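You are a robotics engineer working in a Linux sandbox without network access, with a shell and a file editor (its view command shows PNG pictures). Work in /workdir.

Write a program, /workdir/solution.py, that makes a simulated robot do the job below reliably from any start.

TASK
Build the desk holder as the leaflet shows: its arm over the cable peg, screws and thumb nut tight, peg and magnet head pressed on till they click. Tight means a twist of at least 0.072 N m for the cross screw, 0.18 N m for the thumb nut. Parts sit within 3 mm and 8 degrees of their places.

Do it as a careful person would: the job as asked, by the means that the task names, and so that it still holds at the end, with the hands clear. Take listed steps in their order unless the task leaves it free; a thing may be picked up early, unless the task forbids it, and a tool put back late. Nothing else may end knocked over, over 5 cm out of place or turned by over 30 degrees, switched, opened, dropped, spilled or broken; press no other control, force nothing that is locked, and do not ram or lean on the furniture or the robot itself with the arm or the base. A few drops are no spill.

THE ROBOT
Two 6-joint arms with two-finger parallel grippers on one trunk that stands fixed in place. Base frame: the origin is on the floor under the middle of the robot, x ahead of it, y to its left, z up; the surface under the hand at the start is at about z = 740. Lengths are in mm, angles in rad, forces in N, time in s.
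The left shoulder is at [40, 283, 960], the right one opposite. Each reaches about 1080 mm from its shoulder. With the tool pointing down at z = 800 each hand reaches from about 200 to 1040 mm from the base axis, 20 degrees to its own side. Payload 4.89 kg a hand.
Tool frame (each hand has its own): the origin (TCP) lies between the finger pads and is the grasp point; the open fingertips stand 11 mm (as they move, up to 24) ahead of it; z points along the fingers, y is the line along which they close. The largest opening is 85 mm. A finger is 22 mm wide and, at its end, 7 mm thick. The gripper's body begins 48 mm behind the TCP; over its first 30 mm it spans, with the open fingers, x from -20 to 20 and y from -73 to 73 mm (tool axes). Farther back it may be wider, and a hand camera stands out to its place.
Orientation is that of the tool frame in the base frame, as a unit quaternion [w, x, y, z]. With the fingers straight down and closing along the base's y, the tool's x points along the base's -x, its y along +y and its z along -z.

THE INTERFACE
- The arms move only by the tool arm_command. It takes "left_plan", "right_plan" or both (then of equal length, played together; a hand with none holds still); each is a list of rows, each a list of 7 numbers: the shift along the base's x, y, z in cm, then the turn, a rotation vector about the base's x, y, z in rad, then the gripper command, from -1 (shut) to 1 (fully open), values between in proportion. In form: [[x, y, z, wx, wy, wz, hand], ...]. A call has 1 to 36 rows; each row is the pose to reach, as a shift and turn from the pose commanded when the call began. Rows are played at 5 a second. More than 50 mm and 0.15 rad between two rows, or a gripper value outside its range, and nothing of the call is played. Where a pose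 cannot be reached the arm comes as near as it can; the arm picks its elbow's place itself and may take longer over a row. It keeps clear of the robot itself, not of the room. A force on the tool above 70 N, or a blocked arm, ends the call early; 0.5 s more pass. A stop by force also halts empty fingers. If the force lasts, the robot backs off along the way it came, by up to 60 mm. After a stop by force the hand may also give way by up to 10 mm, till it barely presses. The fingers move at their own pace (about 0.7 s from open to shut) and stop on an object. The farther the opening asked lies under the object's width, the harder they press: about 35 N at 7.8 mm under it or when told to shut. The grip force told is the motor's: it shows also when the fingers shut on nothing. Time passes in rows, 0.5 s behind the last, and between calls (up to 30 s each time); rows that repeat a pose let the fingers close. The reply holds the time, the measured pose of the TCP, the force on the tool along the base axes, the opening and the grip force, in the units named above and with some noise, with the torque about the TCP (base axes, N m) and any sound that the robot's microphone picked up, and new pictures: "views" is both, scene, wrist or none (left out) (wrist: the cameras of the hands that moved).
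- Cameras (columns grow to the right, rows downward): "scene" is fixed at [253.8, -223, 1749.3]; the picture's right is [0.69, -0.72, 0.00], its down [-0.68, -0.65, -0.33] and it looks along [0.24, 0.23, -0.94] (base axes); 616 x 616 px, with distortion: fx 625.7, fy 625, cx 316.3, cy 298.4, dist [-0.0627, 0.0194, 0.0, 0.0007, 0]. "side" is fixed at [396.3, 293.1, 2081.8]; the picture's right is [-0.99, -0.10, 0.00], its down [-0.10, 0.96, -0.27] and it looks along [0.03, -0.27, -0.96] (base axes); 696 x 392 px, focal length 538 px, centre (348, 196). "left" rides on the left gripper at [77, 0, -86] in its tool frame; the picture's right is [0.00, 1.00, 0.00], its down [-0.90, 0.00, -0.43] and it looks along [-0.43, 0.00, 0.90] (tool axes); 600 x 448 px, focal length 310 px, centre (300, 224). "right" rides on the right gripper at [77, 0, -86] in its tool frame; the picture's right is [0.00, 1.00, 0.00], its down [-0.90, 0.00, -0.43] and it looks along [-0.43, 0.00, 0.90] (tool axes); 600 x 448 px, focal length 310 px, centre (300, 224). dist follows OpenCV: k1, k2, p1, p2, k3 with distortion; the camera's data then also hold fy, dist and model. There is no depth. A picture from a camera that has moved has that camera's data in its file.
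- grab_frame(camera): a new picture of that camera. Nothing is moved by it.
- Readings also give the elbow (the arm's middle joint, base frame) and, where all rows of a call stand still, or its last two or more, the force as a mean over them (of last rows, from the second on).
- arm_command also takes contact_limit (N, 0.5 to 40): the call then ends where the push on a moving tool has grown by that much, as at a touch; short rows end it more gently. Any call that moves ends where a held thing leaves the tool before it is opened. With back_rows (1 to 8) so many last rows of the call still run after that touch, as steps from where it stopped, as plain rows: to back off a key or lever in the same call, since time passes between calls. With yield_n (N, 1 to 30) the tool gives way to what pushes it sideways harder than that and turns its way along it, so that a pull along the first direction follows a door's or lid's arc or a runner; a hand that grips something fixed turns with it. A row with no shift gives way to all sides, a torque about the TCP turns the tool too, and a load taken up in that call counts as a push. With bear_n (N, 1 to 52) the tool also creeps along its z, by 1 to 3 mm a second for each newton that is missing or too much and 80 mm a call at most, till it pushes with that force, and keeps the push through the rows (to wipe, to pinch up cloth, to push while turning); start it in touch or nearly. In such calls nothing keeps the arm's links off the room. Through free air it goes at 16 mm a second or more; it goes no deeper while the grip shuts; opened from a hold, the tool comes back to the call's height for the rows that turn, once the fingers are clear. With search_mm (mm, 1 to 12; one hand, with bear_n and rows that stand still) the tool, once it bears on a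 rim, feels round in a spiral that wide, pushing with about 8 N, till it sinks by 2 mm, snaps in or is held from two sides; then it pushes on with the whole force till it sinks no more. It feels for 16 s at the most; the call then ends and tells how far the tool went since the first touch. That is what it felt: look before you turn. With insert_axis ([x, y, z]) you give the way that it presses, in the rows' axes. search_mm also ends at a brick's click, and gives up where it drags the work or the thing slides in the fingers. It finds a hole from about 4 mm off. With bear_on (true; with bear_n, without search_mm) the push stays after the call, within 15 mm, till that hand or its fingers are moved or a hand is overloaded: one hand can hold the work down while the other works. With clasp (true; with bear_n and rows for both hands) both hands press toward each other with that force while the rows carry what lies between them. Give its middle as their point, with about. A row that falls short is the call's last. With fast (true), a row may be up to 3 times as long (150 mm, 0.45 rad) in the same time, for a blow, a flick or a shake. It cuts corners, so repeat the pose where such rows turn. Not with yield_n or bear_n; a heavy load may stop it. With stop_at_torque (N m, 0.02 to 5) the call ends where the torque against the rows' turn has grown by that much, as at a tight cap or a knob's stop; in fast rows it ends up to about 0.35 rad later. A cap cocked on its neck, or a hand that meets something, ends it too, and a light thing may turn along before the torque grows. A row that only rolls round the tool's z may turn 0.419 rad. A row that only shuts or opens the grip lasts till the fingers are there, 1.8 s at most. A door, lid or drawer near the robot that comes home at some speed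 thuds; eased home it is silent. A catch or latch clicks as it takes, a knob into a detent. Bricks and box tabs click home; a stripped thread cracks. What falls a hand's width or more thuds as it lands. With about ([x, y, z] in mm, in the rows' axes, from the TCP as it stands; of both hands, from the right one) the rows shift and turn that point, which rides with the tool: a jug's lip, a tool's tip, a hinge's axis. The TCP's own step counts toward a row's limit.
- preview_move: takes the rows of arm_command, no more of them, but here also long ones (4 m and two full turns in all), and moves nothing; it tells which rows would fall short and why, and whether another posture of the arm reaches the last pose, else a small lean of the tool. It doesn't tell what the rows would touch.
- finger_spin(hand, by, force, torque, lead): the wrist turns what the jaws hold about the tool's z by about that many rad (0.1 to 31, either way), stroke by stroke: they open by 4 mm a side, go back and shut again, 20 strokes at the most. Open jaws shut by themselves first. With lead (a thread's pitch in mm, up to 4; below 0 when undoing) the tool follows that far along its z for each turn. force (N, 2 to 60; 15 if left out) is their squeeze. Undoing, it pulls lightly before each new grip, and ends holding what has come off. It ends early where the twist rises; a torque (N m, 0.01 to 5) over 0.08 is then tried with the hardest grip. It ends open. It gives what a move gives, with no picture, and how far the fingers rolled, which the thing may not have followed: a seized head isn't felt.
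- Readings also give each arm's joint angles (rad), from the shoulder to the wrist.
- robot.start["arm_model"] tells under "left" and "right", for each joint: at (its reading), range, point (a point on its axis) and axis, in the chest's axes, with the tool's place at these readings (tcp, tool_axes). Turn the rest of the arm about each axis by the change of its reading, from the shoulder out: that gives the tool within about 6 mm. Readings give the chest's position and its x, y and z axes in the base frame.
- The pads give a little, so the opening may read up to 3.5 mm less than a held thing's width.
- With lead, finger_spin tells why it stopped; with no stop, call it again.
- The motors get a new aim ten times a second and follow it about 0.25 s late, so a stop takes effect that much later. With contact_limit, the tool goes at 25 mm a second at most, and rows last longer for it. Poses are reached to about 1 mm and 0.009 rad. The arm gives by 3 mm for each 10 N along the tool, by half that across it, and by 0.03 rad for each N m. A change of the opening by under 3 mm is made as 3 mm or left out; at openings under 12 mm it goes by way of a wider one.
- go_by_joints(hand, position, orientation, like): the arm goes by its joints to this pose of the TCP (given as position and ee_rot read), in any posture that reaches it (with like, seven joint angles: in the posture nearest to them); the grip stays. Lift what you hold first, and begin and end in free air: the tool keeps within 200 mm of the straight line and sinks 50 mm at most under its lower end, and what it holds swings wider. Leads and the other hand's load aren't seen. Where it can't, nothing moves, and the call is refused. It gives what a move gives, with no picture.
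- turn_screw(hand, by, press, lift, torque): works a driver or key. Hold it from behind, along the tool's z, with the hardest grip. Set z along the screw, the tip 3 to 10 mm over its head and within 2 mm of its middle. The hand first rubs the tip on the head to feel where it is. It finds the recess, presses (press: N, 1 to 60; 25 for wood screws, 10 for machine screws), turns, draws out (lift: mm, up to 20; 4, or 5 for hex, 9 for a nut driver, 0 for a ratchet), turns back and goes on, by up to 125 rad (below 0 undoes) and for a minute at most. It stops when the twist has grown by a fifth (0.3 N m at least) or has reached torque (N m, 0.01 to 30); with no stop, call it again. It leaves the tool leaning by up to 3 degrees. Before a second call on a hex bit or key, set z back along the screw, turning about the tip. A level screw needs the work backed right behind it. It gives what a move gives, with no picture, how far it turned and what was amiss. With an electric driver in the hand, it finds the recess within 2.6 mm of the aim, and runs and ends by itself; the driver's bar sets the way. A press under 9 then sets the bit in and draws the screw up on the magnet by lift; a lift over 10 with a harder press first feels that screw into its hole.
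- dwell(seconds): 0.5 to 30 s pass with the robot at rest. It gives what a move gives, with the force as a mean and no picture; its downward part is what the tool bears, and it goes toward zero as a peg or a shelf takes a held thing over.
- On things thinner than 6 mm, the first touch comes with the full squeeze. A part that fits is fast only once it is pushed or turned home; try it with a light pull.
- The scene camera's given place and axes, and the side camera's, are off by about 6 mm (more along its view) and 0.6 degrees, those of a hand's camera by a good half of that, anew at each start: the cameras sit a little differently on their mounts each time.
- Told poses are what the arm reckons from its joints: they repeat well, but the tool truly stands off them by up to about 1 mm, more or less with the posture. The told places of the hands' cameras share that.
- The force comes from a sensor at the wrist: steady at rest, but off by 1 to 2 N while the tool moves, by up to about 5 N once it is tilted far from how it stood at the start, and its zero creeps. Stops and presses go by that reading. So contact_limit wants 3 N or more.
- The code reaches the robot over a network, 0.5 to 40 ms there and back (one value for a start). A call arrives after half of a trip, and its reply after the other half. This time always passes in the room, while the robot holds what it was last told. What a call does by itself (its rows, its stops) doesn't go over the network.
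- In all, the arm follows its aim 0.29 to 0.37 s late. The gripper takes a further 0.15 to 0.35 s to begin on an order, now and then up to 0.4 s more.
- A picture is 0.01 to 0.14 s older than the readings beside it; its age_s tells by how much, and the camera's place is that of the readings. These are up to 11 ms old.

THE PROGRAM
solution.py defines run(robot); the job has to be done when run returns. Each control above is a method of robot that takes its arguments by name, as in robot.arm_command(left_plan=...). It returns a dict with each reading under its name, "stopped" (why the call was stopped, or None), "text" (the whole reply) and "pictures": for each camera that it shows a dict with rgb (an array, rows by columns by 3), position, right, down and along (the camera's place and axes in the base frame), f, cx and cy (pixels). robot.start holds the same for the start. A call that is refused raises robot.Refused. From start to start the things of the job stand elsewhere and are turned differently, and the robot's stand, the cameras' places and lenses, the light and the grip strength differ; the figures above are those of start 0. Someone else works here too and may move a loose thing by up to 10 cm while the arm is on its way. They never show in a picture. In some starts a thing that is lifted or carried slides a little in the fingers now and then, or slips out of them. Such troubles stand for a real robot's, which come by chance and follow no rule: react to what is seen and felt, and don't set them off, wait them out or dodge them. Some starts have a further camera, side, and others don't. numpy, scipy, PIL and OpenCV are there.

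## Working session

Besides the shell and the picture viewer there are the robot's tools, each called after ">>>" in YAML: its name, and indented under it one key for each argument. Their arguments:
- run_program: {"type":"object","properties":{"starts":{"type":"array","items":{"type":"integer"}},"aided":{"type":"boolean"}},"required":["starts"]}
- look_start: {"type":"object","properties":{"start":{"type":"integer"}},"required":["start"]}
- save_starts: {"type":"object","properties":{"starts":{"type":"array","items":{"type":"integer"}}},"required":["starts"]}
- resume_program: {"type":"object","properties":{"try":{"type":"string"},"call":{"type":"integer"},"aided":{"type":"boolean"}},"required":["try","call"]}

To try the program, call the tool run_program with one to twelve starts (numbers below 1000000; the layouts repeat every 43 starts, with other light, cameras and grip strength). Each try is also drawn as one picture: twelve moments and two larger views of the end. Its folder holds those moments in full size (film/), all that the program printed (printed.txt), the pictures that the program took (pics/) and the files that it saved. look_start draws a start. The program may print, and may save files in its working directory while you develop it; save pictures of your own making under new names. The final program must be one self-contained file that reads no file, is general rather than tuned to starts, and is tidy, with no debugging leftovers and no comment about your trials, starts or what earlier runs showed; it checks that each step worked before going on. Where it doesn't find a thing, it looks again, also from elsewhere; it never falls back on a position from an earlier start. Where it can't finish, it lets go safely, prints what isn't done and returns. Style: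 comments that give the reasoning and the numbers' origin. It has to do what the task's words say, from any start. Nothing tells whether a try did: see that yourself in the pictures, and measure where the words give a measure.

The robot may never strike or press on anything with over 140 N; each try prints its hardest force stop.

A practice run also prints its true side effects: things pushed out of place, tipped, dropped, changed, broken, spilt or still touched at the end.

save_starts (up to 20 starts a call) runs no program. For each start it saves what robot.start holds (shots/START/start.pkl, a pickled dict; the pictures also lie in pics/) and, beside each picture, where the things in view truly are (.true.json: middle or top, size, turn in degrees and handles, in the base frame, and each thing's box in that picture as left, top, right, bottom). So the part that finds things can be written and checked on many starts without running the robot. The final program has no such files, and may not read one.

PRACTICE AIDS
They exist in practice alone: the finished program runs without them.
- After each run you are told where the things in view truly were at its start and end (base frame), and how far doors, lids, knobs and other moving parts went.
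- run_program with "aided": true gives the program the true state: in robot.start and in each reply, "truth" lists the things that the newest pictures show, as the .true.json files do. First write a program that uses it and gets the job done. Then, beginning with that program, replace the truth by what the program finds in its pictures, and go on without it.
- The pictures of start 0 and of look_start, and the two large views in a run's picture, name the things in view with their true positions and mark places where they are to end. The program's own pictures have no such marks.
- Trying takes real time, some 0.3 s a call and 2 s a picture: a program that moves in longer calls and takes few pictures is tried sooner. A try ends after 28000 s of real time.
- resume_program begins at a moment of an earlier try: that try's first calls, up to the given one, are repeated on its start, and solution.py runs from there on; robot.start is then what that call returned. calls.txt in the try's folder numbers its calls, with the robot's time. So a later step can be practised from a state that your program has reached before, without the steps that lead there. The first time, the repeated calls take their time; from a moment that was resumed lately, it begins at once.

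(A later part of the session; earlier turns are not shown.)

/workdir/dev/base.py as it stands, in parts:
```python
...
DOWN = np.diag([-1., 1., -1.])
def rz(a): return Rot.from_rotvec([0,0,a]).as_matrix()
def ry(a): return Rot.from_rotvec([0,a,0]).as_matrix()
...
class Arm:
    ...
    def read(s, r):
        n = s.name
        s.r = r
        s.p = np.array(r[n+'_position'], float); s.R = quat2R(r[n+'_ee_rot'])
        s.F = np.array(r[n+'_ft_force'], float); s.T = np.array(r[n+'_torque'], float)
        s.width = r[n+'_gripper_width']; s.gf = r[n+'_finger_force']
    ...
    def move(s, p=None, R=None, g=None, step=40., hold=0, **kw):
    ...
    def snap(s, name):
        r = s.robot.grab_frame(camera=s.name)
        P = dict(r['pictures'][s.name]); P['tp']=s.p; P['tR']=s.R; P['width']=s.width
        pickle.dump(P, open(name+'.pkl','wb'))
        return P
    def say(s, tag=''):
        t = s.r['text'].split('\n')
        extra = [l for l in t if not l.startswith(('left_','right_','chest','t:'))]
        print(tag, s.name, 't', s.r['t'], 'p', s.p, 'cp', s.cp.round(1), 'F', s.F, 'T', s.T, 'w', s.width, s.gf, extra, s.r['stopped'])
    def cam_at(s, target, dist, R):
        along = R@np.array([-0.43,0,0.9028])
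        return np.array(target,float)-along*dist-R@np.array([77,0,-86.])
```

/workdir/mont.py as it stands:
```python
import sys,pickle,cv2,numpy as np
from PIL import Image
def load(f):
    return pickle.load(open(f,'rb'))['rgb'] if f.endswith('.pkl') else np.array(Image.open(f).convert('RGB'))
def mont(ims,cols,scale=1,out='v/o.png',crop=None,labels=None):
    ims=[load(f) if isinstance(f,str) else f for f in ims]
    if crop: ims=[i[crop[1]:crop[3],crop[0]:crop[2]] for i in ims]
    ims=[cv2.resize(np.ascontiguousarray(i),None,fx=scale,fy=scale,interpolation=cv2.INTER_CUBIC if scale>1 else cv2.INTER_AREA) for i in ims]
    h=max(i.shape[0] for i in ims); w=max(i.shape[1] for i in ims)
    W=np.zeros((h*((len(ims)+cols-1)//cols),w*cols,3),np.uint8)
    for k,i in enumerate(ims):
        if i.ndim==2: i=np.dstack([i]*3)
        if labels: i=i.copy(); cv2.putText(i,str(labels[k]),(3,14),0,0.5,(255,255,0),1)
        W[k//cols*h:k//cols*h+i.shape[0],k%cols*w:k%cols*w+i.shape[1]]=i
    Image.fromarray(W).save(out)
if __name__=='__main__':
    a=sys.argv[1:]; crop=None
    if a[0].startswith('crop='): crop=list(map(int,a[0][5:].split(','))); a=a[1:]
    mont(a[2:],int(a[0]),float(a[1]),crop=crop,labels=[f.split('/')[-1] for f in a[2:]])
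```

View /workdir/v/o.png

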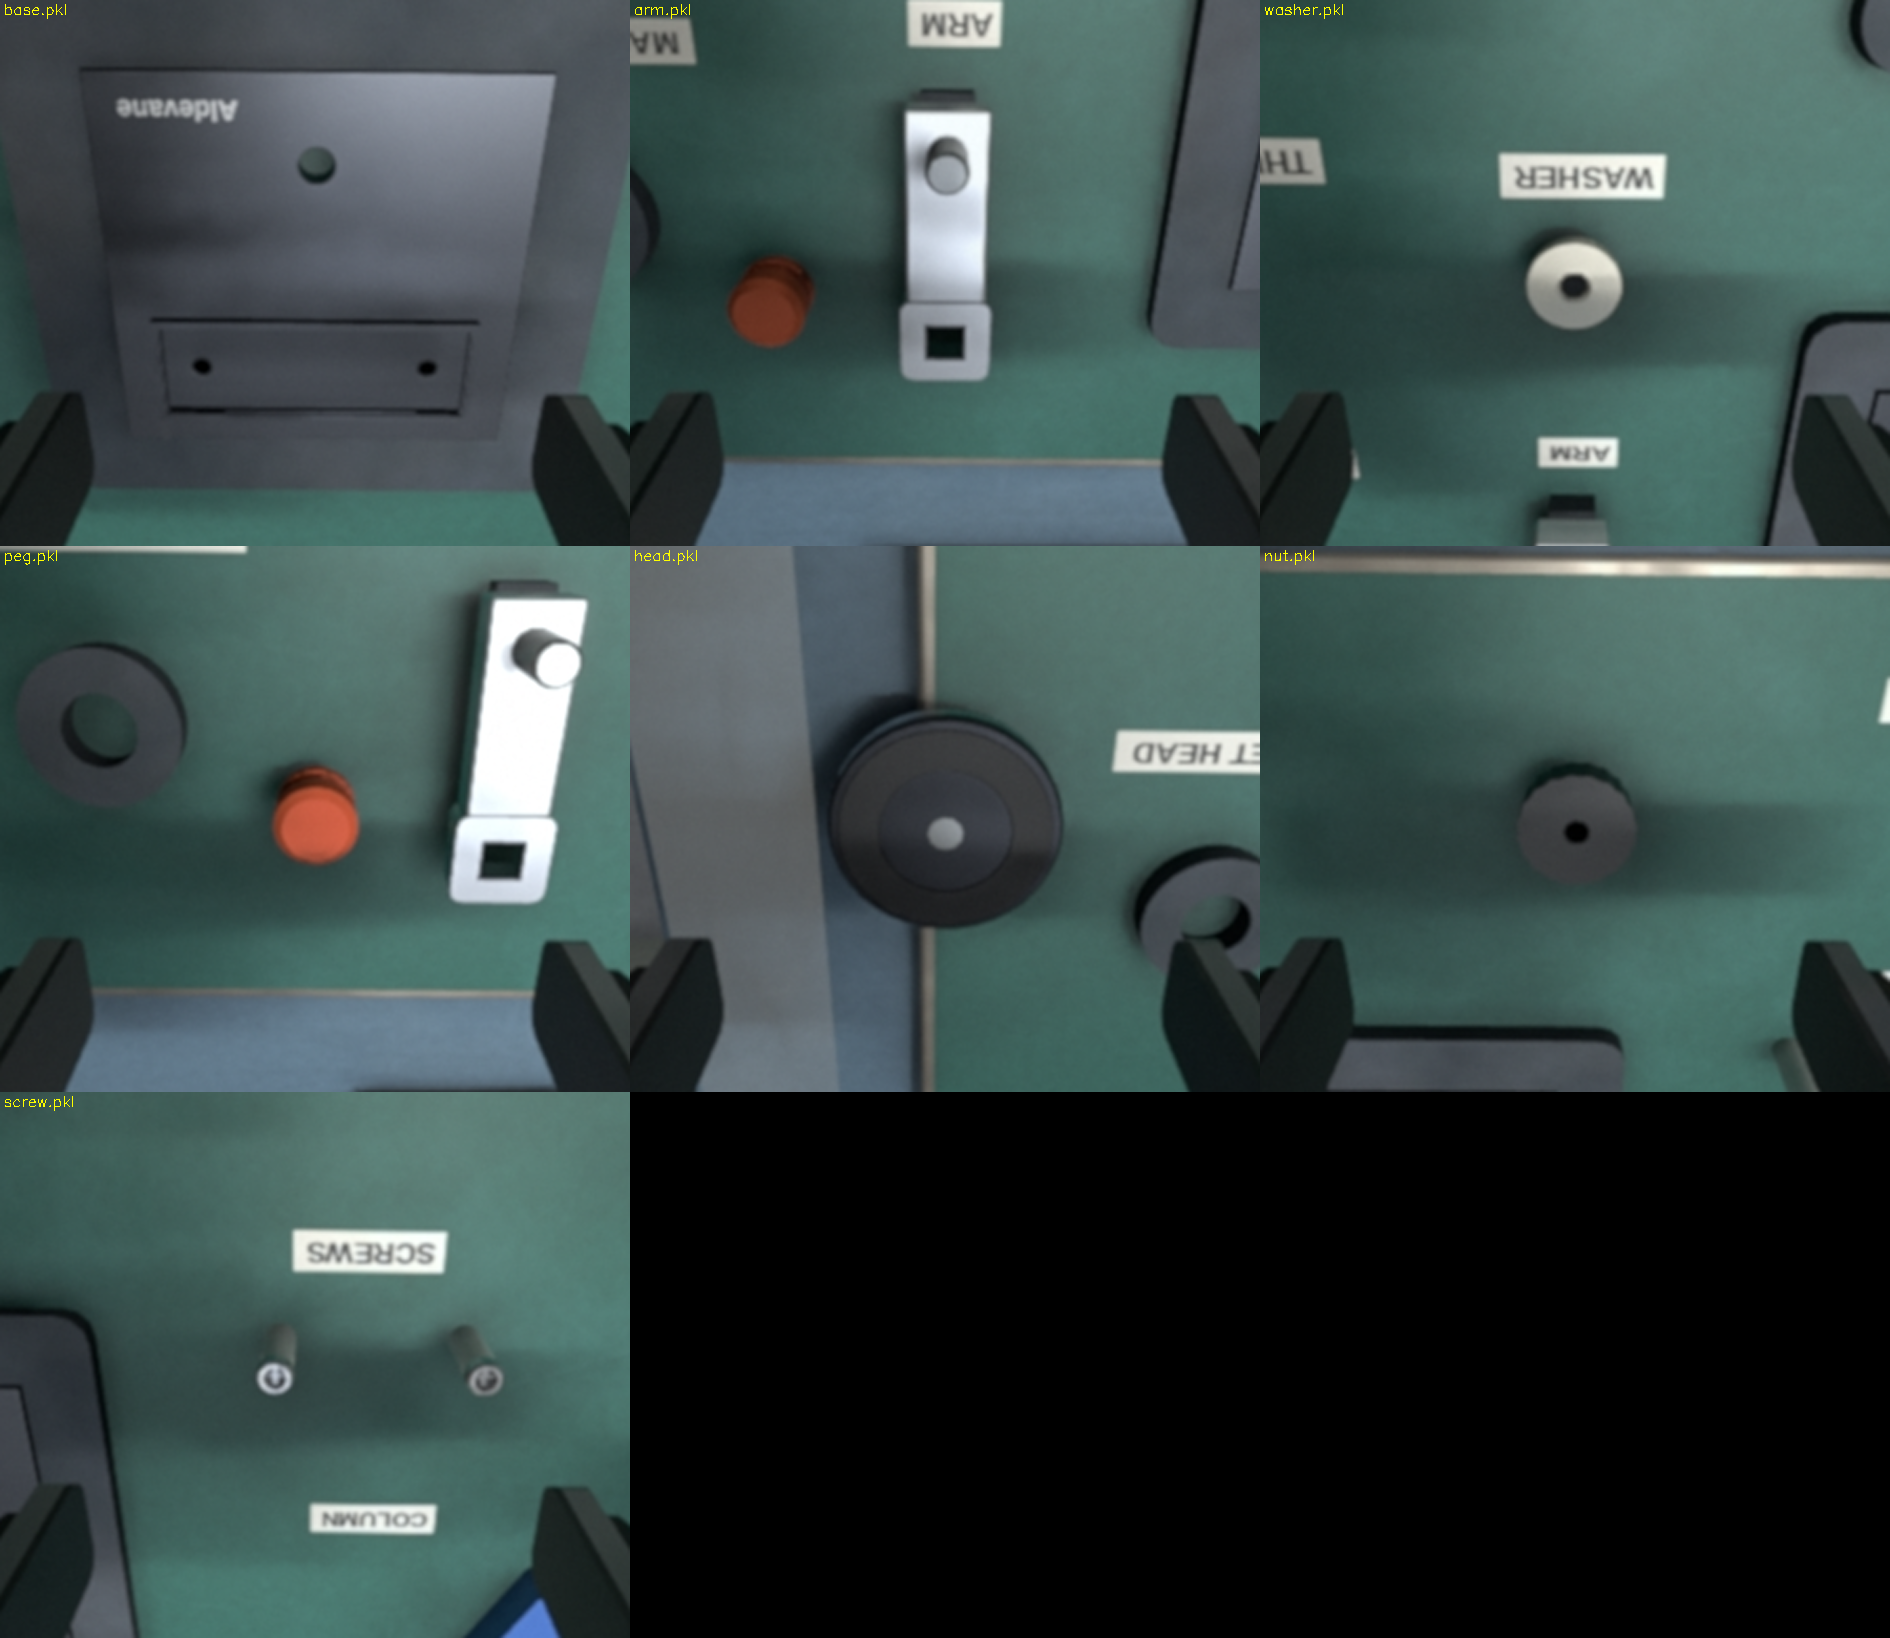

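View /workdir/runs/003_start3/film.png

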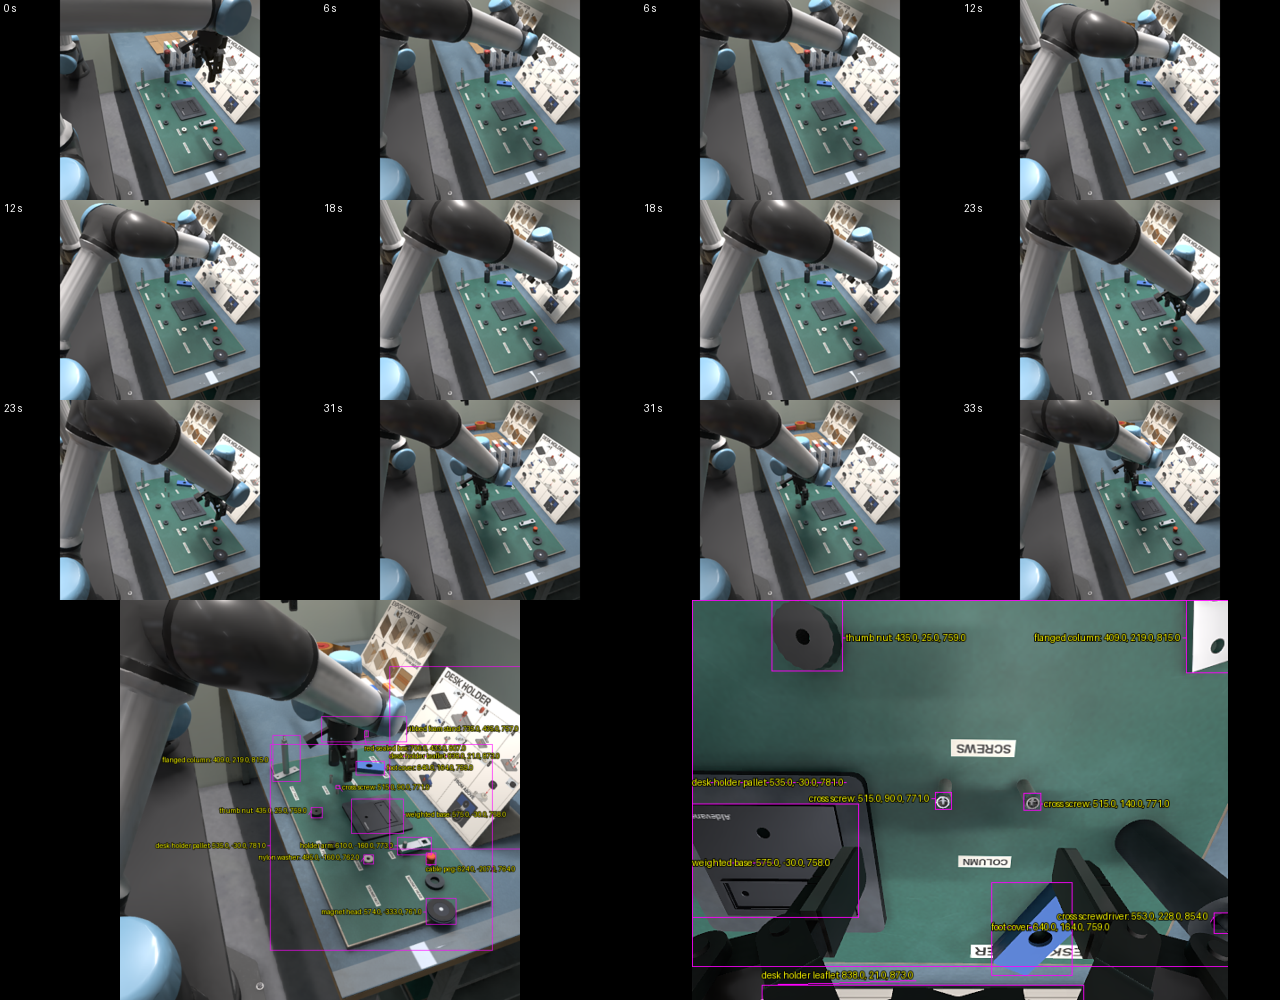

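```bash
cd /workdir; python3 - <<'E'
import pickle,cv2,numpy as np
from mont import *
ims=[]
for s in range(40):
    d=pickle.load(open(f'shots/{s}/start.pkl','rb'))
    o=[]
    for c in ('left','right'):
        P=d['pictures'][c]; g=cv2.cvtColor(P['rgb'],cv2.COLOR_RGB2GRAY).astype(np.float32)
        def gr(g): return np.percentile(np.hypot(cv2.Sobel(g,-1,1,0,ksize=1),cv2.Sobel(g,-1,0,1,ksize=1)),99.5)
        o.append('%s f%.1f sh%.2f n%.1f m%3d'%(c[0],P['f'],gr(g)/gr(cv2.GaussianBlur(g,(0,0),1.5)),np.median(abs(g-cv2.blur(g,(3,3))))*1.5,g.mean()))
    print(s,o,[k for k in P if k not in('position','right','down','along','f','cx','cy','age_s','rgb')])
    ims.append(d['pictures']['right']['rgb'])
mont(ims,8,0.4,labels=list(range(40)))
E
```

```text
0 ['l f309.6 sh2.29 n1.3 m117', 'r f309.6 sh1.95 n1.3 m109'] []
1 ['l f309.6 sh2.14 n2.2 m 95', 'r f309.6 sh1.92 n0.8 m137'] []
2 ['l f309.6 sh2.62 n1.8 m125', 'r f309.6 sh2.85 n1.8 m121'] []
3 ['l f309.6 sh2.52 n1.2 m117', 'r f309.6 sh1.58 n0.7 m110'] []
4 ['l f309.6 sh1.90 n0.8 m106', 'r f309.6 sh2.29 n2.0 m 68'] []
5 ['l f309.6 sh2.02 n1.0 m109', 'r f309.6 sh2.13 n1.5 m 97'] []
6 ['l f309.6 sh1.97 n0.8 m 97', 'r f309.6 sh1.66 n0.8 m 87'] []
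7 ['l f309.6 sh2.07 n1.8 m101', 'r f309.6 sh1.77 n0.7 m118'] []
8 ['l f309.6 sh2.44 n2.2 m105', 'r f309.6 sh2.12 n1.8 m102'] []
9 ['l f309.6 sh2.12 n0.8 m 99', 'r f309.6 sh2.45 n1.0 m111'] []
10 ['l f309.6 sh2.11 n1.2 m121', 'r f309.6 sh1.73 n1.7 m106'] []
11 ['l f309.6 sh2.50 n1.0 m117', 'r f309.6 sh2.37 n1.0 m108'] []
12 ['l f309.6 sh2.39 n2.0 m 97', 'r f309.6 sh1.95 n0.8 m120'] []
13 ['l f309.6 sh1.58 n0.8 m103', 'r f309.6 sh1.82 n0.8 m 95'] []
14 ['l f309.6 sh2.52 n1.0 m110', 'r f309.6 sh2.00 n1.8 m100'] []
15 ['l f309.6 sh1.74 n1.2 m100', 'r f309.6 sh2.17 n1.2 m 73'] []
16 ['l f309.6 sh1.93 n1.2 m125', 'r f309.6 sh2.65 n1.2 m118'] []
17 ['l f309.6 sh2.23 n2.0 m 98', 'r f309.6 sh2.03 n0.8 m119'] []
18 ['l f309.6 sh2.58 n1.3 m119', 'r f309.6 sh2.02 n1.2 m 96'] []
19 ['l f309.6 sh1.80 n2.2 m111', 'r f309.6 sh2.07 n0.8 m103'] []
20 ['l f309.6 sh2.58 n2.0 m114', 'r f309.6 sh1.85 n1.8 m134'] []
21 ['l f309.6 sh1.83 n1.5 m109', 'r f309.6 sh1.74 n1.2 m 99'] []
22 ['l f309.6 sh1.72 n1.0 m113', 'r f309.6 sh1.68 n0.8 m107'] []
23 ['l f309.6 sh2.03 n1.7 m120', 'r f309.6 sh1.81 n2.2 m116'] []
24 ['l f309.6 sh2.09 n0.8 m 91', 'r f309.6 sh2.24 n1.3 m120'] []
25 ['l f309.6 sh2.05 n1.0 m111', 'r f309.6 sh2.59 n2.0 m 91'] []
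26 ['l f309.6 sh1.92 n2.2 m116', 'r f309.6 sh2.17 n1.3 m114'] []
27 ['l f309.6 sh2.53 n1.0 m 93', 'r f309.6 sh1.97 n0.7 m116'] []
28 ['l f309.6 sh1.84 n1.7 m106', 'r f309.6 sh2.06 n1.7 m124'] []
29 ['l f309.6 sh1.90 n1.0 m 98', 'r f309.6 sh2.18 n1.8 m 85'] []
30 ['l f309.6 sh1.71 n0.8 m 84', 'r f309.6 sh2.47 n2.2 m107'] []
31 ['l f309.6 sh1.75 n2.0 m120', 'r f309.6 sh2.56 n2.2 m104'] []
32 ['l f309.6 sh2.18 n1.2 m124', 'r f309.6 sh1.74 n1.2 m111'] []
33 ['l f309.6 sh2.47 n1.5 m102', 'r f309.6 sh2.03 n0.8 m115'] []
34 ['l f309.6 sh1.73 n1.7 m115', 'r f309.6 sh1.65 n1.3 m110'] []
35 ['l f309.6 sh2.02 n1.8 m108', 'r f309.6 sh1.67 n1.3 m120'] []
36 ['l f309.6 sh1.88 n2.2 m 96', 'r f309.6 sh2.57 n1.0 m105'] []
37 ['l f309.6 sh1.60 n1.8 m109', 'r f309.6 sh1.81 n1.3 m139'] []
38 ['l f309.6 sh2.02 n1.3 m113', 'r f309.6 sh1.75 n1.8 m 97'] []
39 ['l f309.6 sh1.85 n1.0 m120', 'r f309.6 sh2.54 n1.2 m105'] []
```

View /workdir/v/o.png

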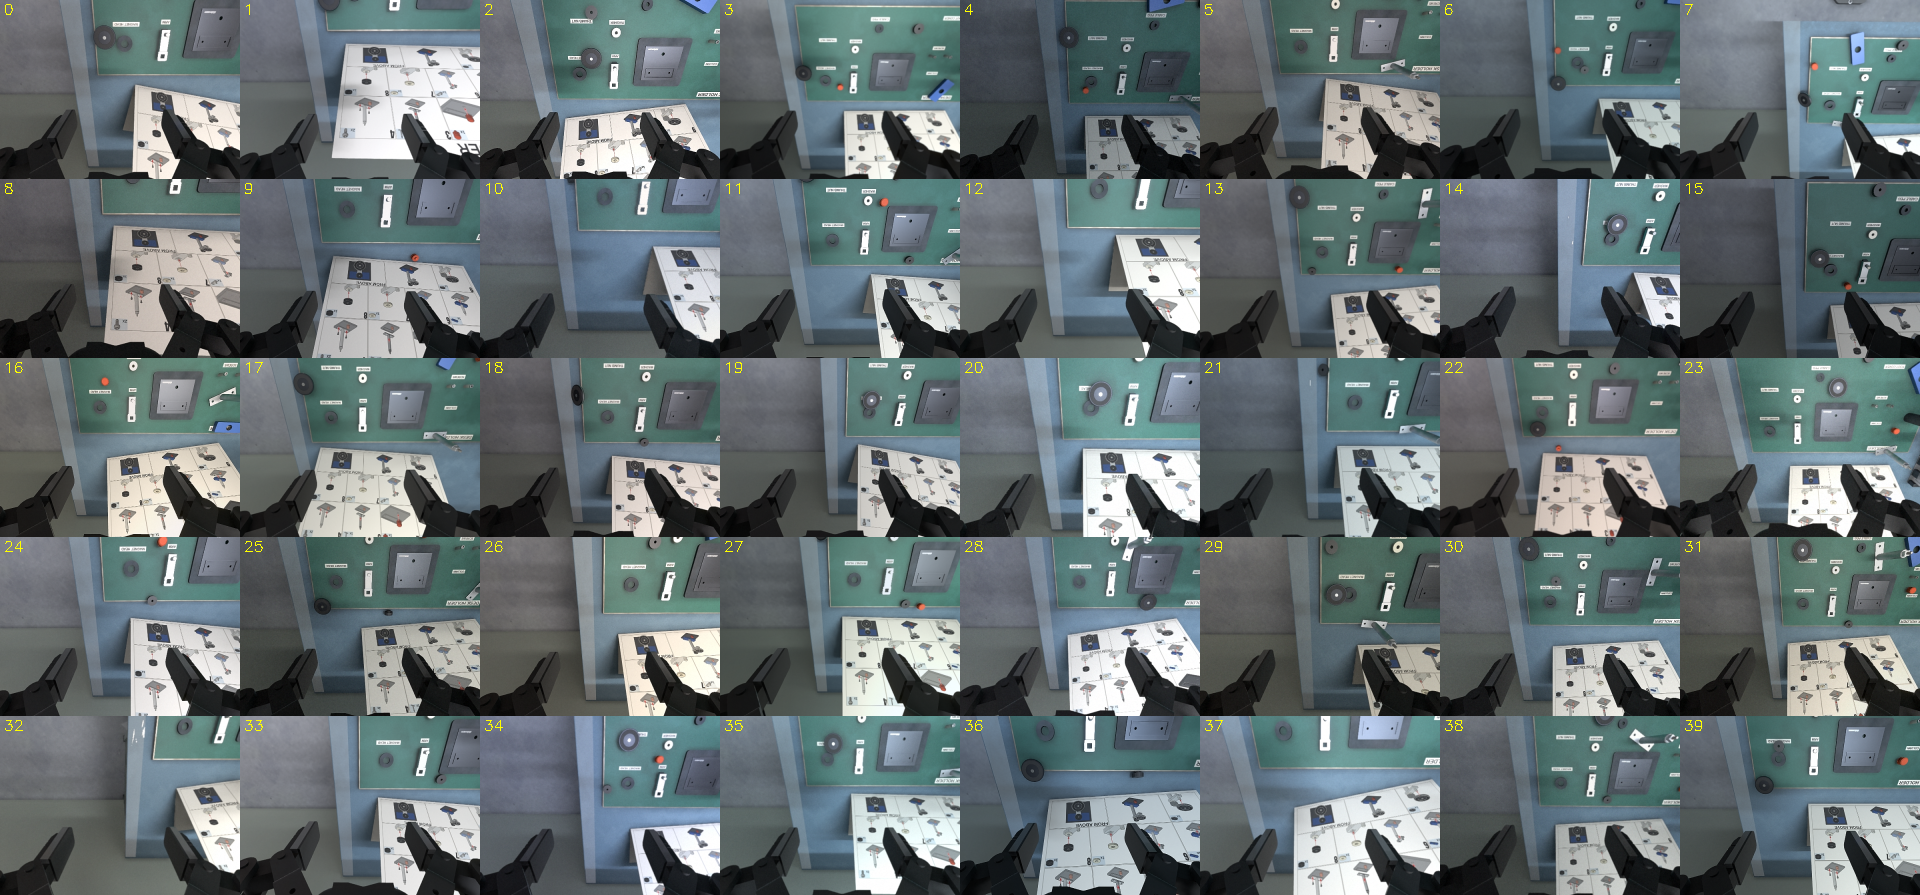

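```bash
cd /workdir; sed -i "s/extra = \[l for l in t if not l.startswith(('left_','right_','chest','t:'))\]/extra = [l for l in t if not l.startswith(('left_','right_','chest','t:')) and 'joints allow' not in l]/" dev/base.py; cat > dev/e2.py <<'E'
def run(robot):
    L, Rr = Arm(robot,'left'), Arm(robot,'right')
    park={'left':[450,520,1100],'right':[450,-520,1100]}
    L.move(park['left'])
    for A in (Rr,L):
        k=0
        for (p,yaw,tilt) in [([430,-180,1010],0,-25),([430,120,1010],0,-25),([480,-30,1000],90,0),([480,-30,1000],-90,0),([480,-30,1000],0,0),([480,-30,1000],150 if A is L else -150,0),
                             ([480,-30,1000],0,0),([480,-60,870],0,0),([480,-60,870],90,0),([480,-60,870],-90,0),([525,-30,810],-90,0),([525,-30,810],0,0),([525,-30,810],90,0),([560,-30,810],0,-25)]:
            R=rz(np.radians(yaw))@ry(-np.radians(tilt))@DOWN
            A.move(p,R,hold=3); A.say(); A.snap(f'cal_{A.name}_{k:02d}'); k+=1
        A.move([480,-30,1050],DOWN); A.move(park[A.name])
    # show parts
    def show(A,B,name,ahead):
        sg = 1 if B is L else -1
        c=np.array([450,0,1200.])
        A.move([A.cp[0],A.cp[1],1200]); 
        A.snap(name+'_own')
        A.move(c,rz(sg*np.pi/2)@DOWN); A.say(name)
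        # observer: camera looks horizontally
        RB=rz(-sg*np.pi/2)@ry(-np.radians(64.5))@DOWN
        for j,a in enumerate(ahead):
            B.move(B.cam_at(c-[0,0,a],185,RB),RB,hold=2); B.say('obs'); P=B.snap(f'{name}_side{j}'); pickle.dump((A.p,A.R),open(f'{name}_pose{j}.pk','wb'))
        A.move(c+[0,0,0],rz(sg*np.pi/2)@ry(-np.radians(60))@DOWN)
        if name!='driver':
            B.move(B.cam_at(c-[0,0,10],185+ahead[-1],RB),RB,hold=2)
            B.snap(name+'_under'); pickle.dump((A.p,A.R),open(f'{name}_poseu.pk','wb'))
        B.move(park[B.name],DOWN)
    def cycle(A,B,name,p,yaw,w,ahead):
        R=rz(np.radians(yaw))@DOWN
        A.move([p[0],p[1],1080],R,g=min(85,w+16)); A.move(p,R,step=25,hold=2); A.say('at '+name); A.snap(name+'_pre')
        A.move(g=max(0,w-8),hold=3); A.say('grip'); A.snap(name+'_grip')
        A.move(np.array(p)+[0,0,80],step=10)
        show(A,B,name,ahead)
        A.move([p[0],p[1],1200],R); A.move(np.array(p)+[0,0,80],hold=2); A.move(p,step=5,contact_limit=8); A.say('put'); A.move(g=min(85,w+16),hold=2); A.move([p[0],p[1],1080])
        A.move(park[A.name],DOWN)
    cycle(Rr,L,'nut',[402,-221,777],0,28,[18])
    cycle(Rr,L,'head',[509,-224,779],0,56,[18])
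    cycle(L,Rr,'peg',[477,176,786],-60,20,[18])
E
cat dev/base.py dev/e2.py > solution.py
```

```text
(no output)
```

```bash
cd /workdir; python3 - <<'E'
s=open('dev/e2.py').read()
s=s[:s.index("    cycle(Rr,L,'nut'")]
s=s.replace("A.move(p,R,hold=3); A.say(); A.snap(f'cal","A.move(np.array(p)+[0,100,0],R,hold=3); A.say(); A.snap(f'cal")
s=s.replace("([560,-30,810],0,-25)","([520,-30,860],0,-20)").replace("([480,-60,870],-90,0)","([480,-70,870],-90,0)")
s+="""    cycle(Rr,L,'nut',[620,95,779],0,28,[18])
    cycle(Rr,L,'head',[376,-222,779],0,56,[18])
    cycle(Rr,L,'peg',[449,-18,786],45,20,[18])
    cycle(L,Rr,'column',[605,246,850],45,18,[0,90])
    cycle(L,Rr,'cover',[326,305,777],90,35,[18])
    cycle(L,Rr,'driver',[503,324,925],0,31,[40,160])
"""
open('dev/e2.py','w').write(s)
E
cat dev/base.py dev/e2.py > solution.py
```

```text
(no output)
```

>>> run_program:
  starts: [11]
  aided: true

```text
start 11: the program ran to its end; ended at 394 s after 189 calls; force stops 0; side effects: none; picture: runs/004_start11/film.png
truly, at the start (base frame, mm): flanged column middle [605.0, 246.0, 815.0], turned -45.0 degrees; foot cover middle [326.0, 305.0, 759.0], turned -91.0 degrees; holder arm middle [560.0, -60.0, 773.0], turned -90.0 degrees; nylon washer middle [445.0, -60.0, 762.0], turned -90.0 degrees; cross screw middle [465.0, 190.0, 771.0], turned -90.0 degrees; thumb nut middle [620.0, 95.0, 759.0], turned -21.0 degrees; magnet head middle [376.0, -222.0, 761.0], turned 28.0 degrees; cable peg middle [449.0, -18.0, 764.0], turned -156.0 degrees; red-sealed box middle [656.0, 533.0, 807.0], turned -90.0 degrees; green-sealed box middle [598.0, 535.0, 807.0], turned -90.0 degrees; blue-sealed box middle [714.0, 535.0, 807.0], turned -90.0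 degrees; cross screwdriver middle [503.0, 328.0, 854.0], turned 81.0 degrees; orange-sealed box middle [772.0, 533.0, 807.0], turned -90.0 degrees; ribbed foam stand middle [685.0, 535.0, 757.0], turned -90.0 degrees; desk holder leaflet middle [793.0, 179.0, 873.0], turned -94.0 degrees; weighted base middle [525.0, 70.0, 758.0], turned -90.0 degrees
truly, at the end (base frame, mm): flanged column middle [628.0, 268.0, 762.0], turned -45.0 degrees; foot cover middle [327.0, 305.0, 759.0], turned -90.0 degrees; holder arm middle [560.0, -60.0, 773.0], turned -90.0 degrees; nylon washer middle [445.0, -60.0, 762.0], turned -90.0 degrees; cross screw middle [465.0, 240.0, 771.0], turned -90.0 degrees; cross screw middle [465.0, 190.0, 771.0], turned -90.0 degrees; thumb nut middle [621.0, 94.0, 759.0], turned -19.0 degrees; magnet head middle [376.0, -223.0, 761.0], turned 27.0 degrees; cable peg middle [450.0, -19.0, 764.0], turned -157.0 degrees; green-sealed box middle [598.0, 535.0, 807.0], turned -90.0 degrees; red-sealed box middle [656.0, 533.0, 807.0], turned -90.0 degrees; cross screwdriver middle [498.0, 367.0, 760.0], turned 153.0 degrees; blue-sealed box middle [714.0, 535.0, 807.0], turned -90.0 degrees; ribbed foam stand middle [685.0, 535.0, 757.0], turned -90.0 degrees; orange-sealed box middle [772.0, 533.0, 807.0], turned -90.0 degrees
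 26.8 ["stopped in row 16 (right hand): the force on the tool changed by as much as was asked; the commanded pose now lies on the row's line, as far along as the tool got"] stopped in row 16 (right hand): the force on the tool changed by as much as was asked; the commanded pose now lies on the row's line, as far along as the tool got
at column left t 263.4 p [605.2 245.9 850.2] cp [605. 246. 850.] F [-0.6 -0.3  0.5] T [ 0.08 -0.1   0.  ] w 34.3 0.0 [] None
grip left t 265.3 p [605.1 245.9 850.2] cp [605. 246. 850.] F [-0.4  0.   0.3] T [ 0.03 -0.06 -0.01] w 18.2 24.4 [] None
column left t 273.9 p [ 4.5010e+02 -1.0000e-01  1.1996e+03] cp [ 450.    0. 1200.] F [-0.4 -0.1 -0.5] T [ 0.04 -0.06  0.01] w 18.2 24.3 [] None
obs right t 277.8 p [ 449.3  -74.  1232.4] cp [ 450.   -74.2 1232.6] F [ 1.2  2.3 -1.1] T [ 0.   -0.01  0.12] w 36.3 0.1 [] None
obs right t 279.6 p [ 449.5  -74.3 1142.3] cp [ 450.   -74.2 1142.6] F [ 1.4  2.7 -0.5] T [-0.08  0.01  0.17] w 36.3 0.0 [] None
put left t 298.3 p [605.6 246.1 849.8] cp [605. 246. 850.] F [-1.  -0.1 -0.4] T [ 0.02 -0.14  0.02] w 18.2 24.3 [] None
at cover left t 311.0 p [325.9 305.  777.2] cp [326. 305. 777.] F [-0.8 -0.5  0.2] T [ 0.08 -0.12  0.01] w 50.8 0.1 [] None
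grip left t 313.2 p [325.8 305.  777.3] cp [326. 305. 777.] F [-0.5 -0.5  0.4] T [ 0.07 -0.09  0.01] w 35.3 27.2 [] None
cover left t 323.5 p [ 4.4990e+02 -7.0000e-01  1.2003e+03] cp [ 450.    0. 1200.] F [-0.3 -0.7 -0.1] T [ 0.11 -0.04  0.  ] w 35.3 27.5 [] None
obs right t 327.4 p [ 449.   -74.3 1214.4] cp [ 450.   -74.2 1214.6] F [ 0.9  2.4 -2. ] T [ 0.13 -0.03  0.09] w 36.3 0.0 [] None
put left t 346.7 p [326.5 305.2 777.5] cp [326. 305. 777.] F [-1.   0.1  0.4] T [ 0.   -0.15  0.01] w 35.3 27.4 [] None
at driver left t 358.4 p [503.6 324.  925.3] cp [503. 324. 925.] F [-0.7 -0.1  0.5] T [ 0.03 -0.11  0.01] w 47.2 0.1 [] None
grip left t 360.5 p [503.6 324.  925.4] cp [503. 324. 925.] F [-1.   0.1  0.6] T [ 0.01 -0.14  0.  ] w 29.0 21.0 [] None
driver left t 367.7 p [ 4.5e+02 -1.0e-01  1.2e+03] cp [ 450.    0. 1200.] F [-0.6 -0.4 -0.4] T [ 0.08 -0.1   0.02] w 29.0 20.8 [] None
obs right t 371.6 p [ 449.   -74.5 1192.7] cp [ 450.   -74.2 1192.6] F [ 1.3  2.5 -1.7] T [ 0.1  -0.02  0.13] w 36.3 0.0 [] None
obs right t 373.4 p [ 449.6  -74.  1072.2] cp [ 450.   -74.2 1072.6] F [ 1.7  3.1 -1.2] T [-0.02  0.04  0.21] w 36.3 0.1 [] None
put left t 389.0 p [503.5 323.9 925.6] cp [503. 324. 925.] F [-0.4 -0.2 -0.1] T [ 0.03 -0.07  0.01] w 29.0 20.2 [] None
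```

```bash
cd /workdir; R=runs/004_start11; sed -n 29,200p $R/printed.txt | cut -c1-190 | head -24; python3 mont.py crop=150,74,450,374 5 1.3 $R/{nut,head,peg,cover,column}_side0.pkl $R/{nut,head,peg,cover,column}_under.pkl $R/column_side1.pkl $R/driver_side?.pkl $R/{driver,column}_own.pkl
```

```text
at nut right t 129.4 p [621.1  93.8 778.8] cp [620.  95. 779.] F [0.5 0.5 0. ] T [-0.04  0.06  0.  ] w 44.9 0.1 [] None
grip right t 131.6 p [621.1  93.8 778.9] cp [620.  95. 779.] F [ 0.3  0.4 -0.3] T [-0.03  0.03  0.  ] w 27.1 24.0 [] None
nut right t 139.6 p [ 450.7   -1.4 1199.7] cp [ 450.    0. 1200.] F [-0.3  0.3 -0.1] T [-0.02 -0.02  0.  ] w 27.1 23.8 [] None
obs left t 143.6 p [ 450.    73.9 1215.1] cp [ 450.    74.2 1214.6] F [ 0.3  2.2 -2.9] T [-0.46  0.02 -0.13] w 85.1 0.1 [] None
put right t 161.2 p [621.3  94.1 779. ] cp [620.  95. 779.] F [-0.1  0.6  0.4] T [-0.07 -0.03  0.01] w 27.1 24.2 [] None
at head right t 175.6 p [ 376.8 -222.9  778.9] cp [ 376. -222.  779.] F [0.2 0.5 0.4] T [-0.05  0.03  0.02] w 71.9 0.0 [] None
grip right t 177.7 p [ 376.6 -223.   779. ] cp [ 376. -222.  779.] F [-0.1  0.6  0.7] T [-0.06  0.    0.02] w 55.4 20.3 [] None
head right t 185.7 p [ 4.507e+02 -8.000e-01  1.200e+03] cp [ 450.    0. 1200.] F [-0.3  0.4 -0.2] T [-0.02 -0.06  0.  ] w 55.4 20.7 [] None
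obs left t 189.6 p [ 450.4   74.3 1215. ] cp [ 450.    74.2 1214.6] F [ 0.1  1.4 -3.4] T [-0.46 -0.03 -0.09] w 85.1 0.1 [] None
put right t 207.2 p [ 376.9 -223.3  779. ] cp [ 376. -222.  779.] F [-0.2 -0.2 -0.4] T [ 0.04 -0.04  0.02] w 55.4 20.6 [] None
at peg right t 220.5 p [450.1 -19.  786. ] cp [449. -18. 786.] F [0.3 0.6 0.6] T [-0.06  0.04  0.01] w 36.3 0.1 [] None
grip right t 222.7 p [450.1 -19.  786.1] cp [449. -18. 786.] F [0.5 0.  0.6] T [0.01 0.05 0.01] w 19.5 26.9 [] None
peg right t 229.4 p [ 4.5060e+02 -1.2000e+00  1.2002e+03] cp [ 450.    0. 1200.] F [-0.2 -0.1  0. ] T [ 0.05 -0.03  0.  ] w 19.5 27.4 [] None
obs left t 233.4 p [ 449.8   73.6 1214.9] cp [ 450.    74.2 1214.6] F [ 0.5  1.7 -3.8] T [-0.54  0.02 -0.14] w 85.1 0.1 [] None
STOPPED stopped in row 16 (right hand): the force on the tool changed by as much as was asked; the commanded pose now lies on the row's line, as far along as the tool got
put right t 250.3 p [450.4 -19.1 788.3] cp [450.4 -19.1 788.3] F [0.  0.4 0.8] T [-0.05  0.01  0.  ] w 19.5 26.8 ["stopped in row 16 (right hand): the force on the tool changed by as much as
at column left t 263.4 p [605.2 245.9 850.2] cp [605. 246. 850.] F [-0.6 -0.3  0.5] T [ 0.08 -0.1   0.  ] w 34.3 0.0 [] None
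grip left t 265.3 p [605.1 245.9 850.2] cp [605. 246. 850.] F [-0.4  0.   0.3] T [ 0.03 -0.06 -0.01] w 18.2 24.4 [] None
column left t 273.9 p [ 4.5010e+02 -1.0000e-01  1.1996e+03] cp [ 450.    0. 1200.] F [-0.4 -0.1 -0.5] T [ 0.04 -0.06  0.01] w 18.2 24.3 [] None
obs right t 277.8 p [ 449.3  -74.  1232.4] cp [ 450.   -74.2 1232.6] F [ 1.2  2.3 -1.1] T [ 0.   -0.01  0.12] w 36.3 0.1 [] None
obs right t 279.6 p [ 449.5  -74.3 1142.3] cp [ 450.   -74.2 1142.6] F [ 1.4  2.7 -0.5] T [-0.08  0.01  0.17] w 36.3 0.0 [] None
put left t 298.3 p [605.6 246.1 849.8] cp [605. 246. 850.] F [-1.  -0.1 -0.4] T [ 0.02 -0.14  0.02] w 18.2 24.3 [] None
at cover left t 311.0 p [325.9 305.  777.2] cp [326. 305. 777.] F [-0.8 -0.5  0.2] T [ 0.08 -0.12  0.01] w 50.8 0.1 [] None
grip left t 313.2 p [325.8 305.  777.3] cp [326. 305. 777.] F [-0.5 -0.5  0.4] T [ 0.07 -0.09  0.01] w 35.3 27.2 [] None
```

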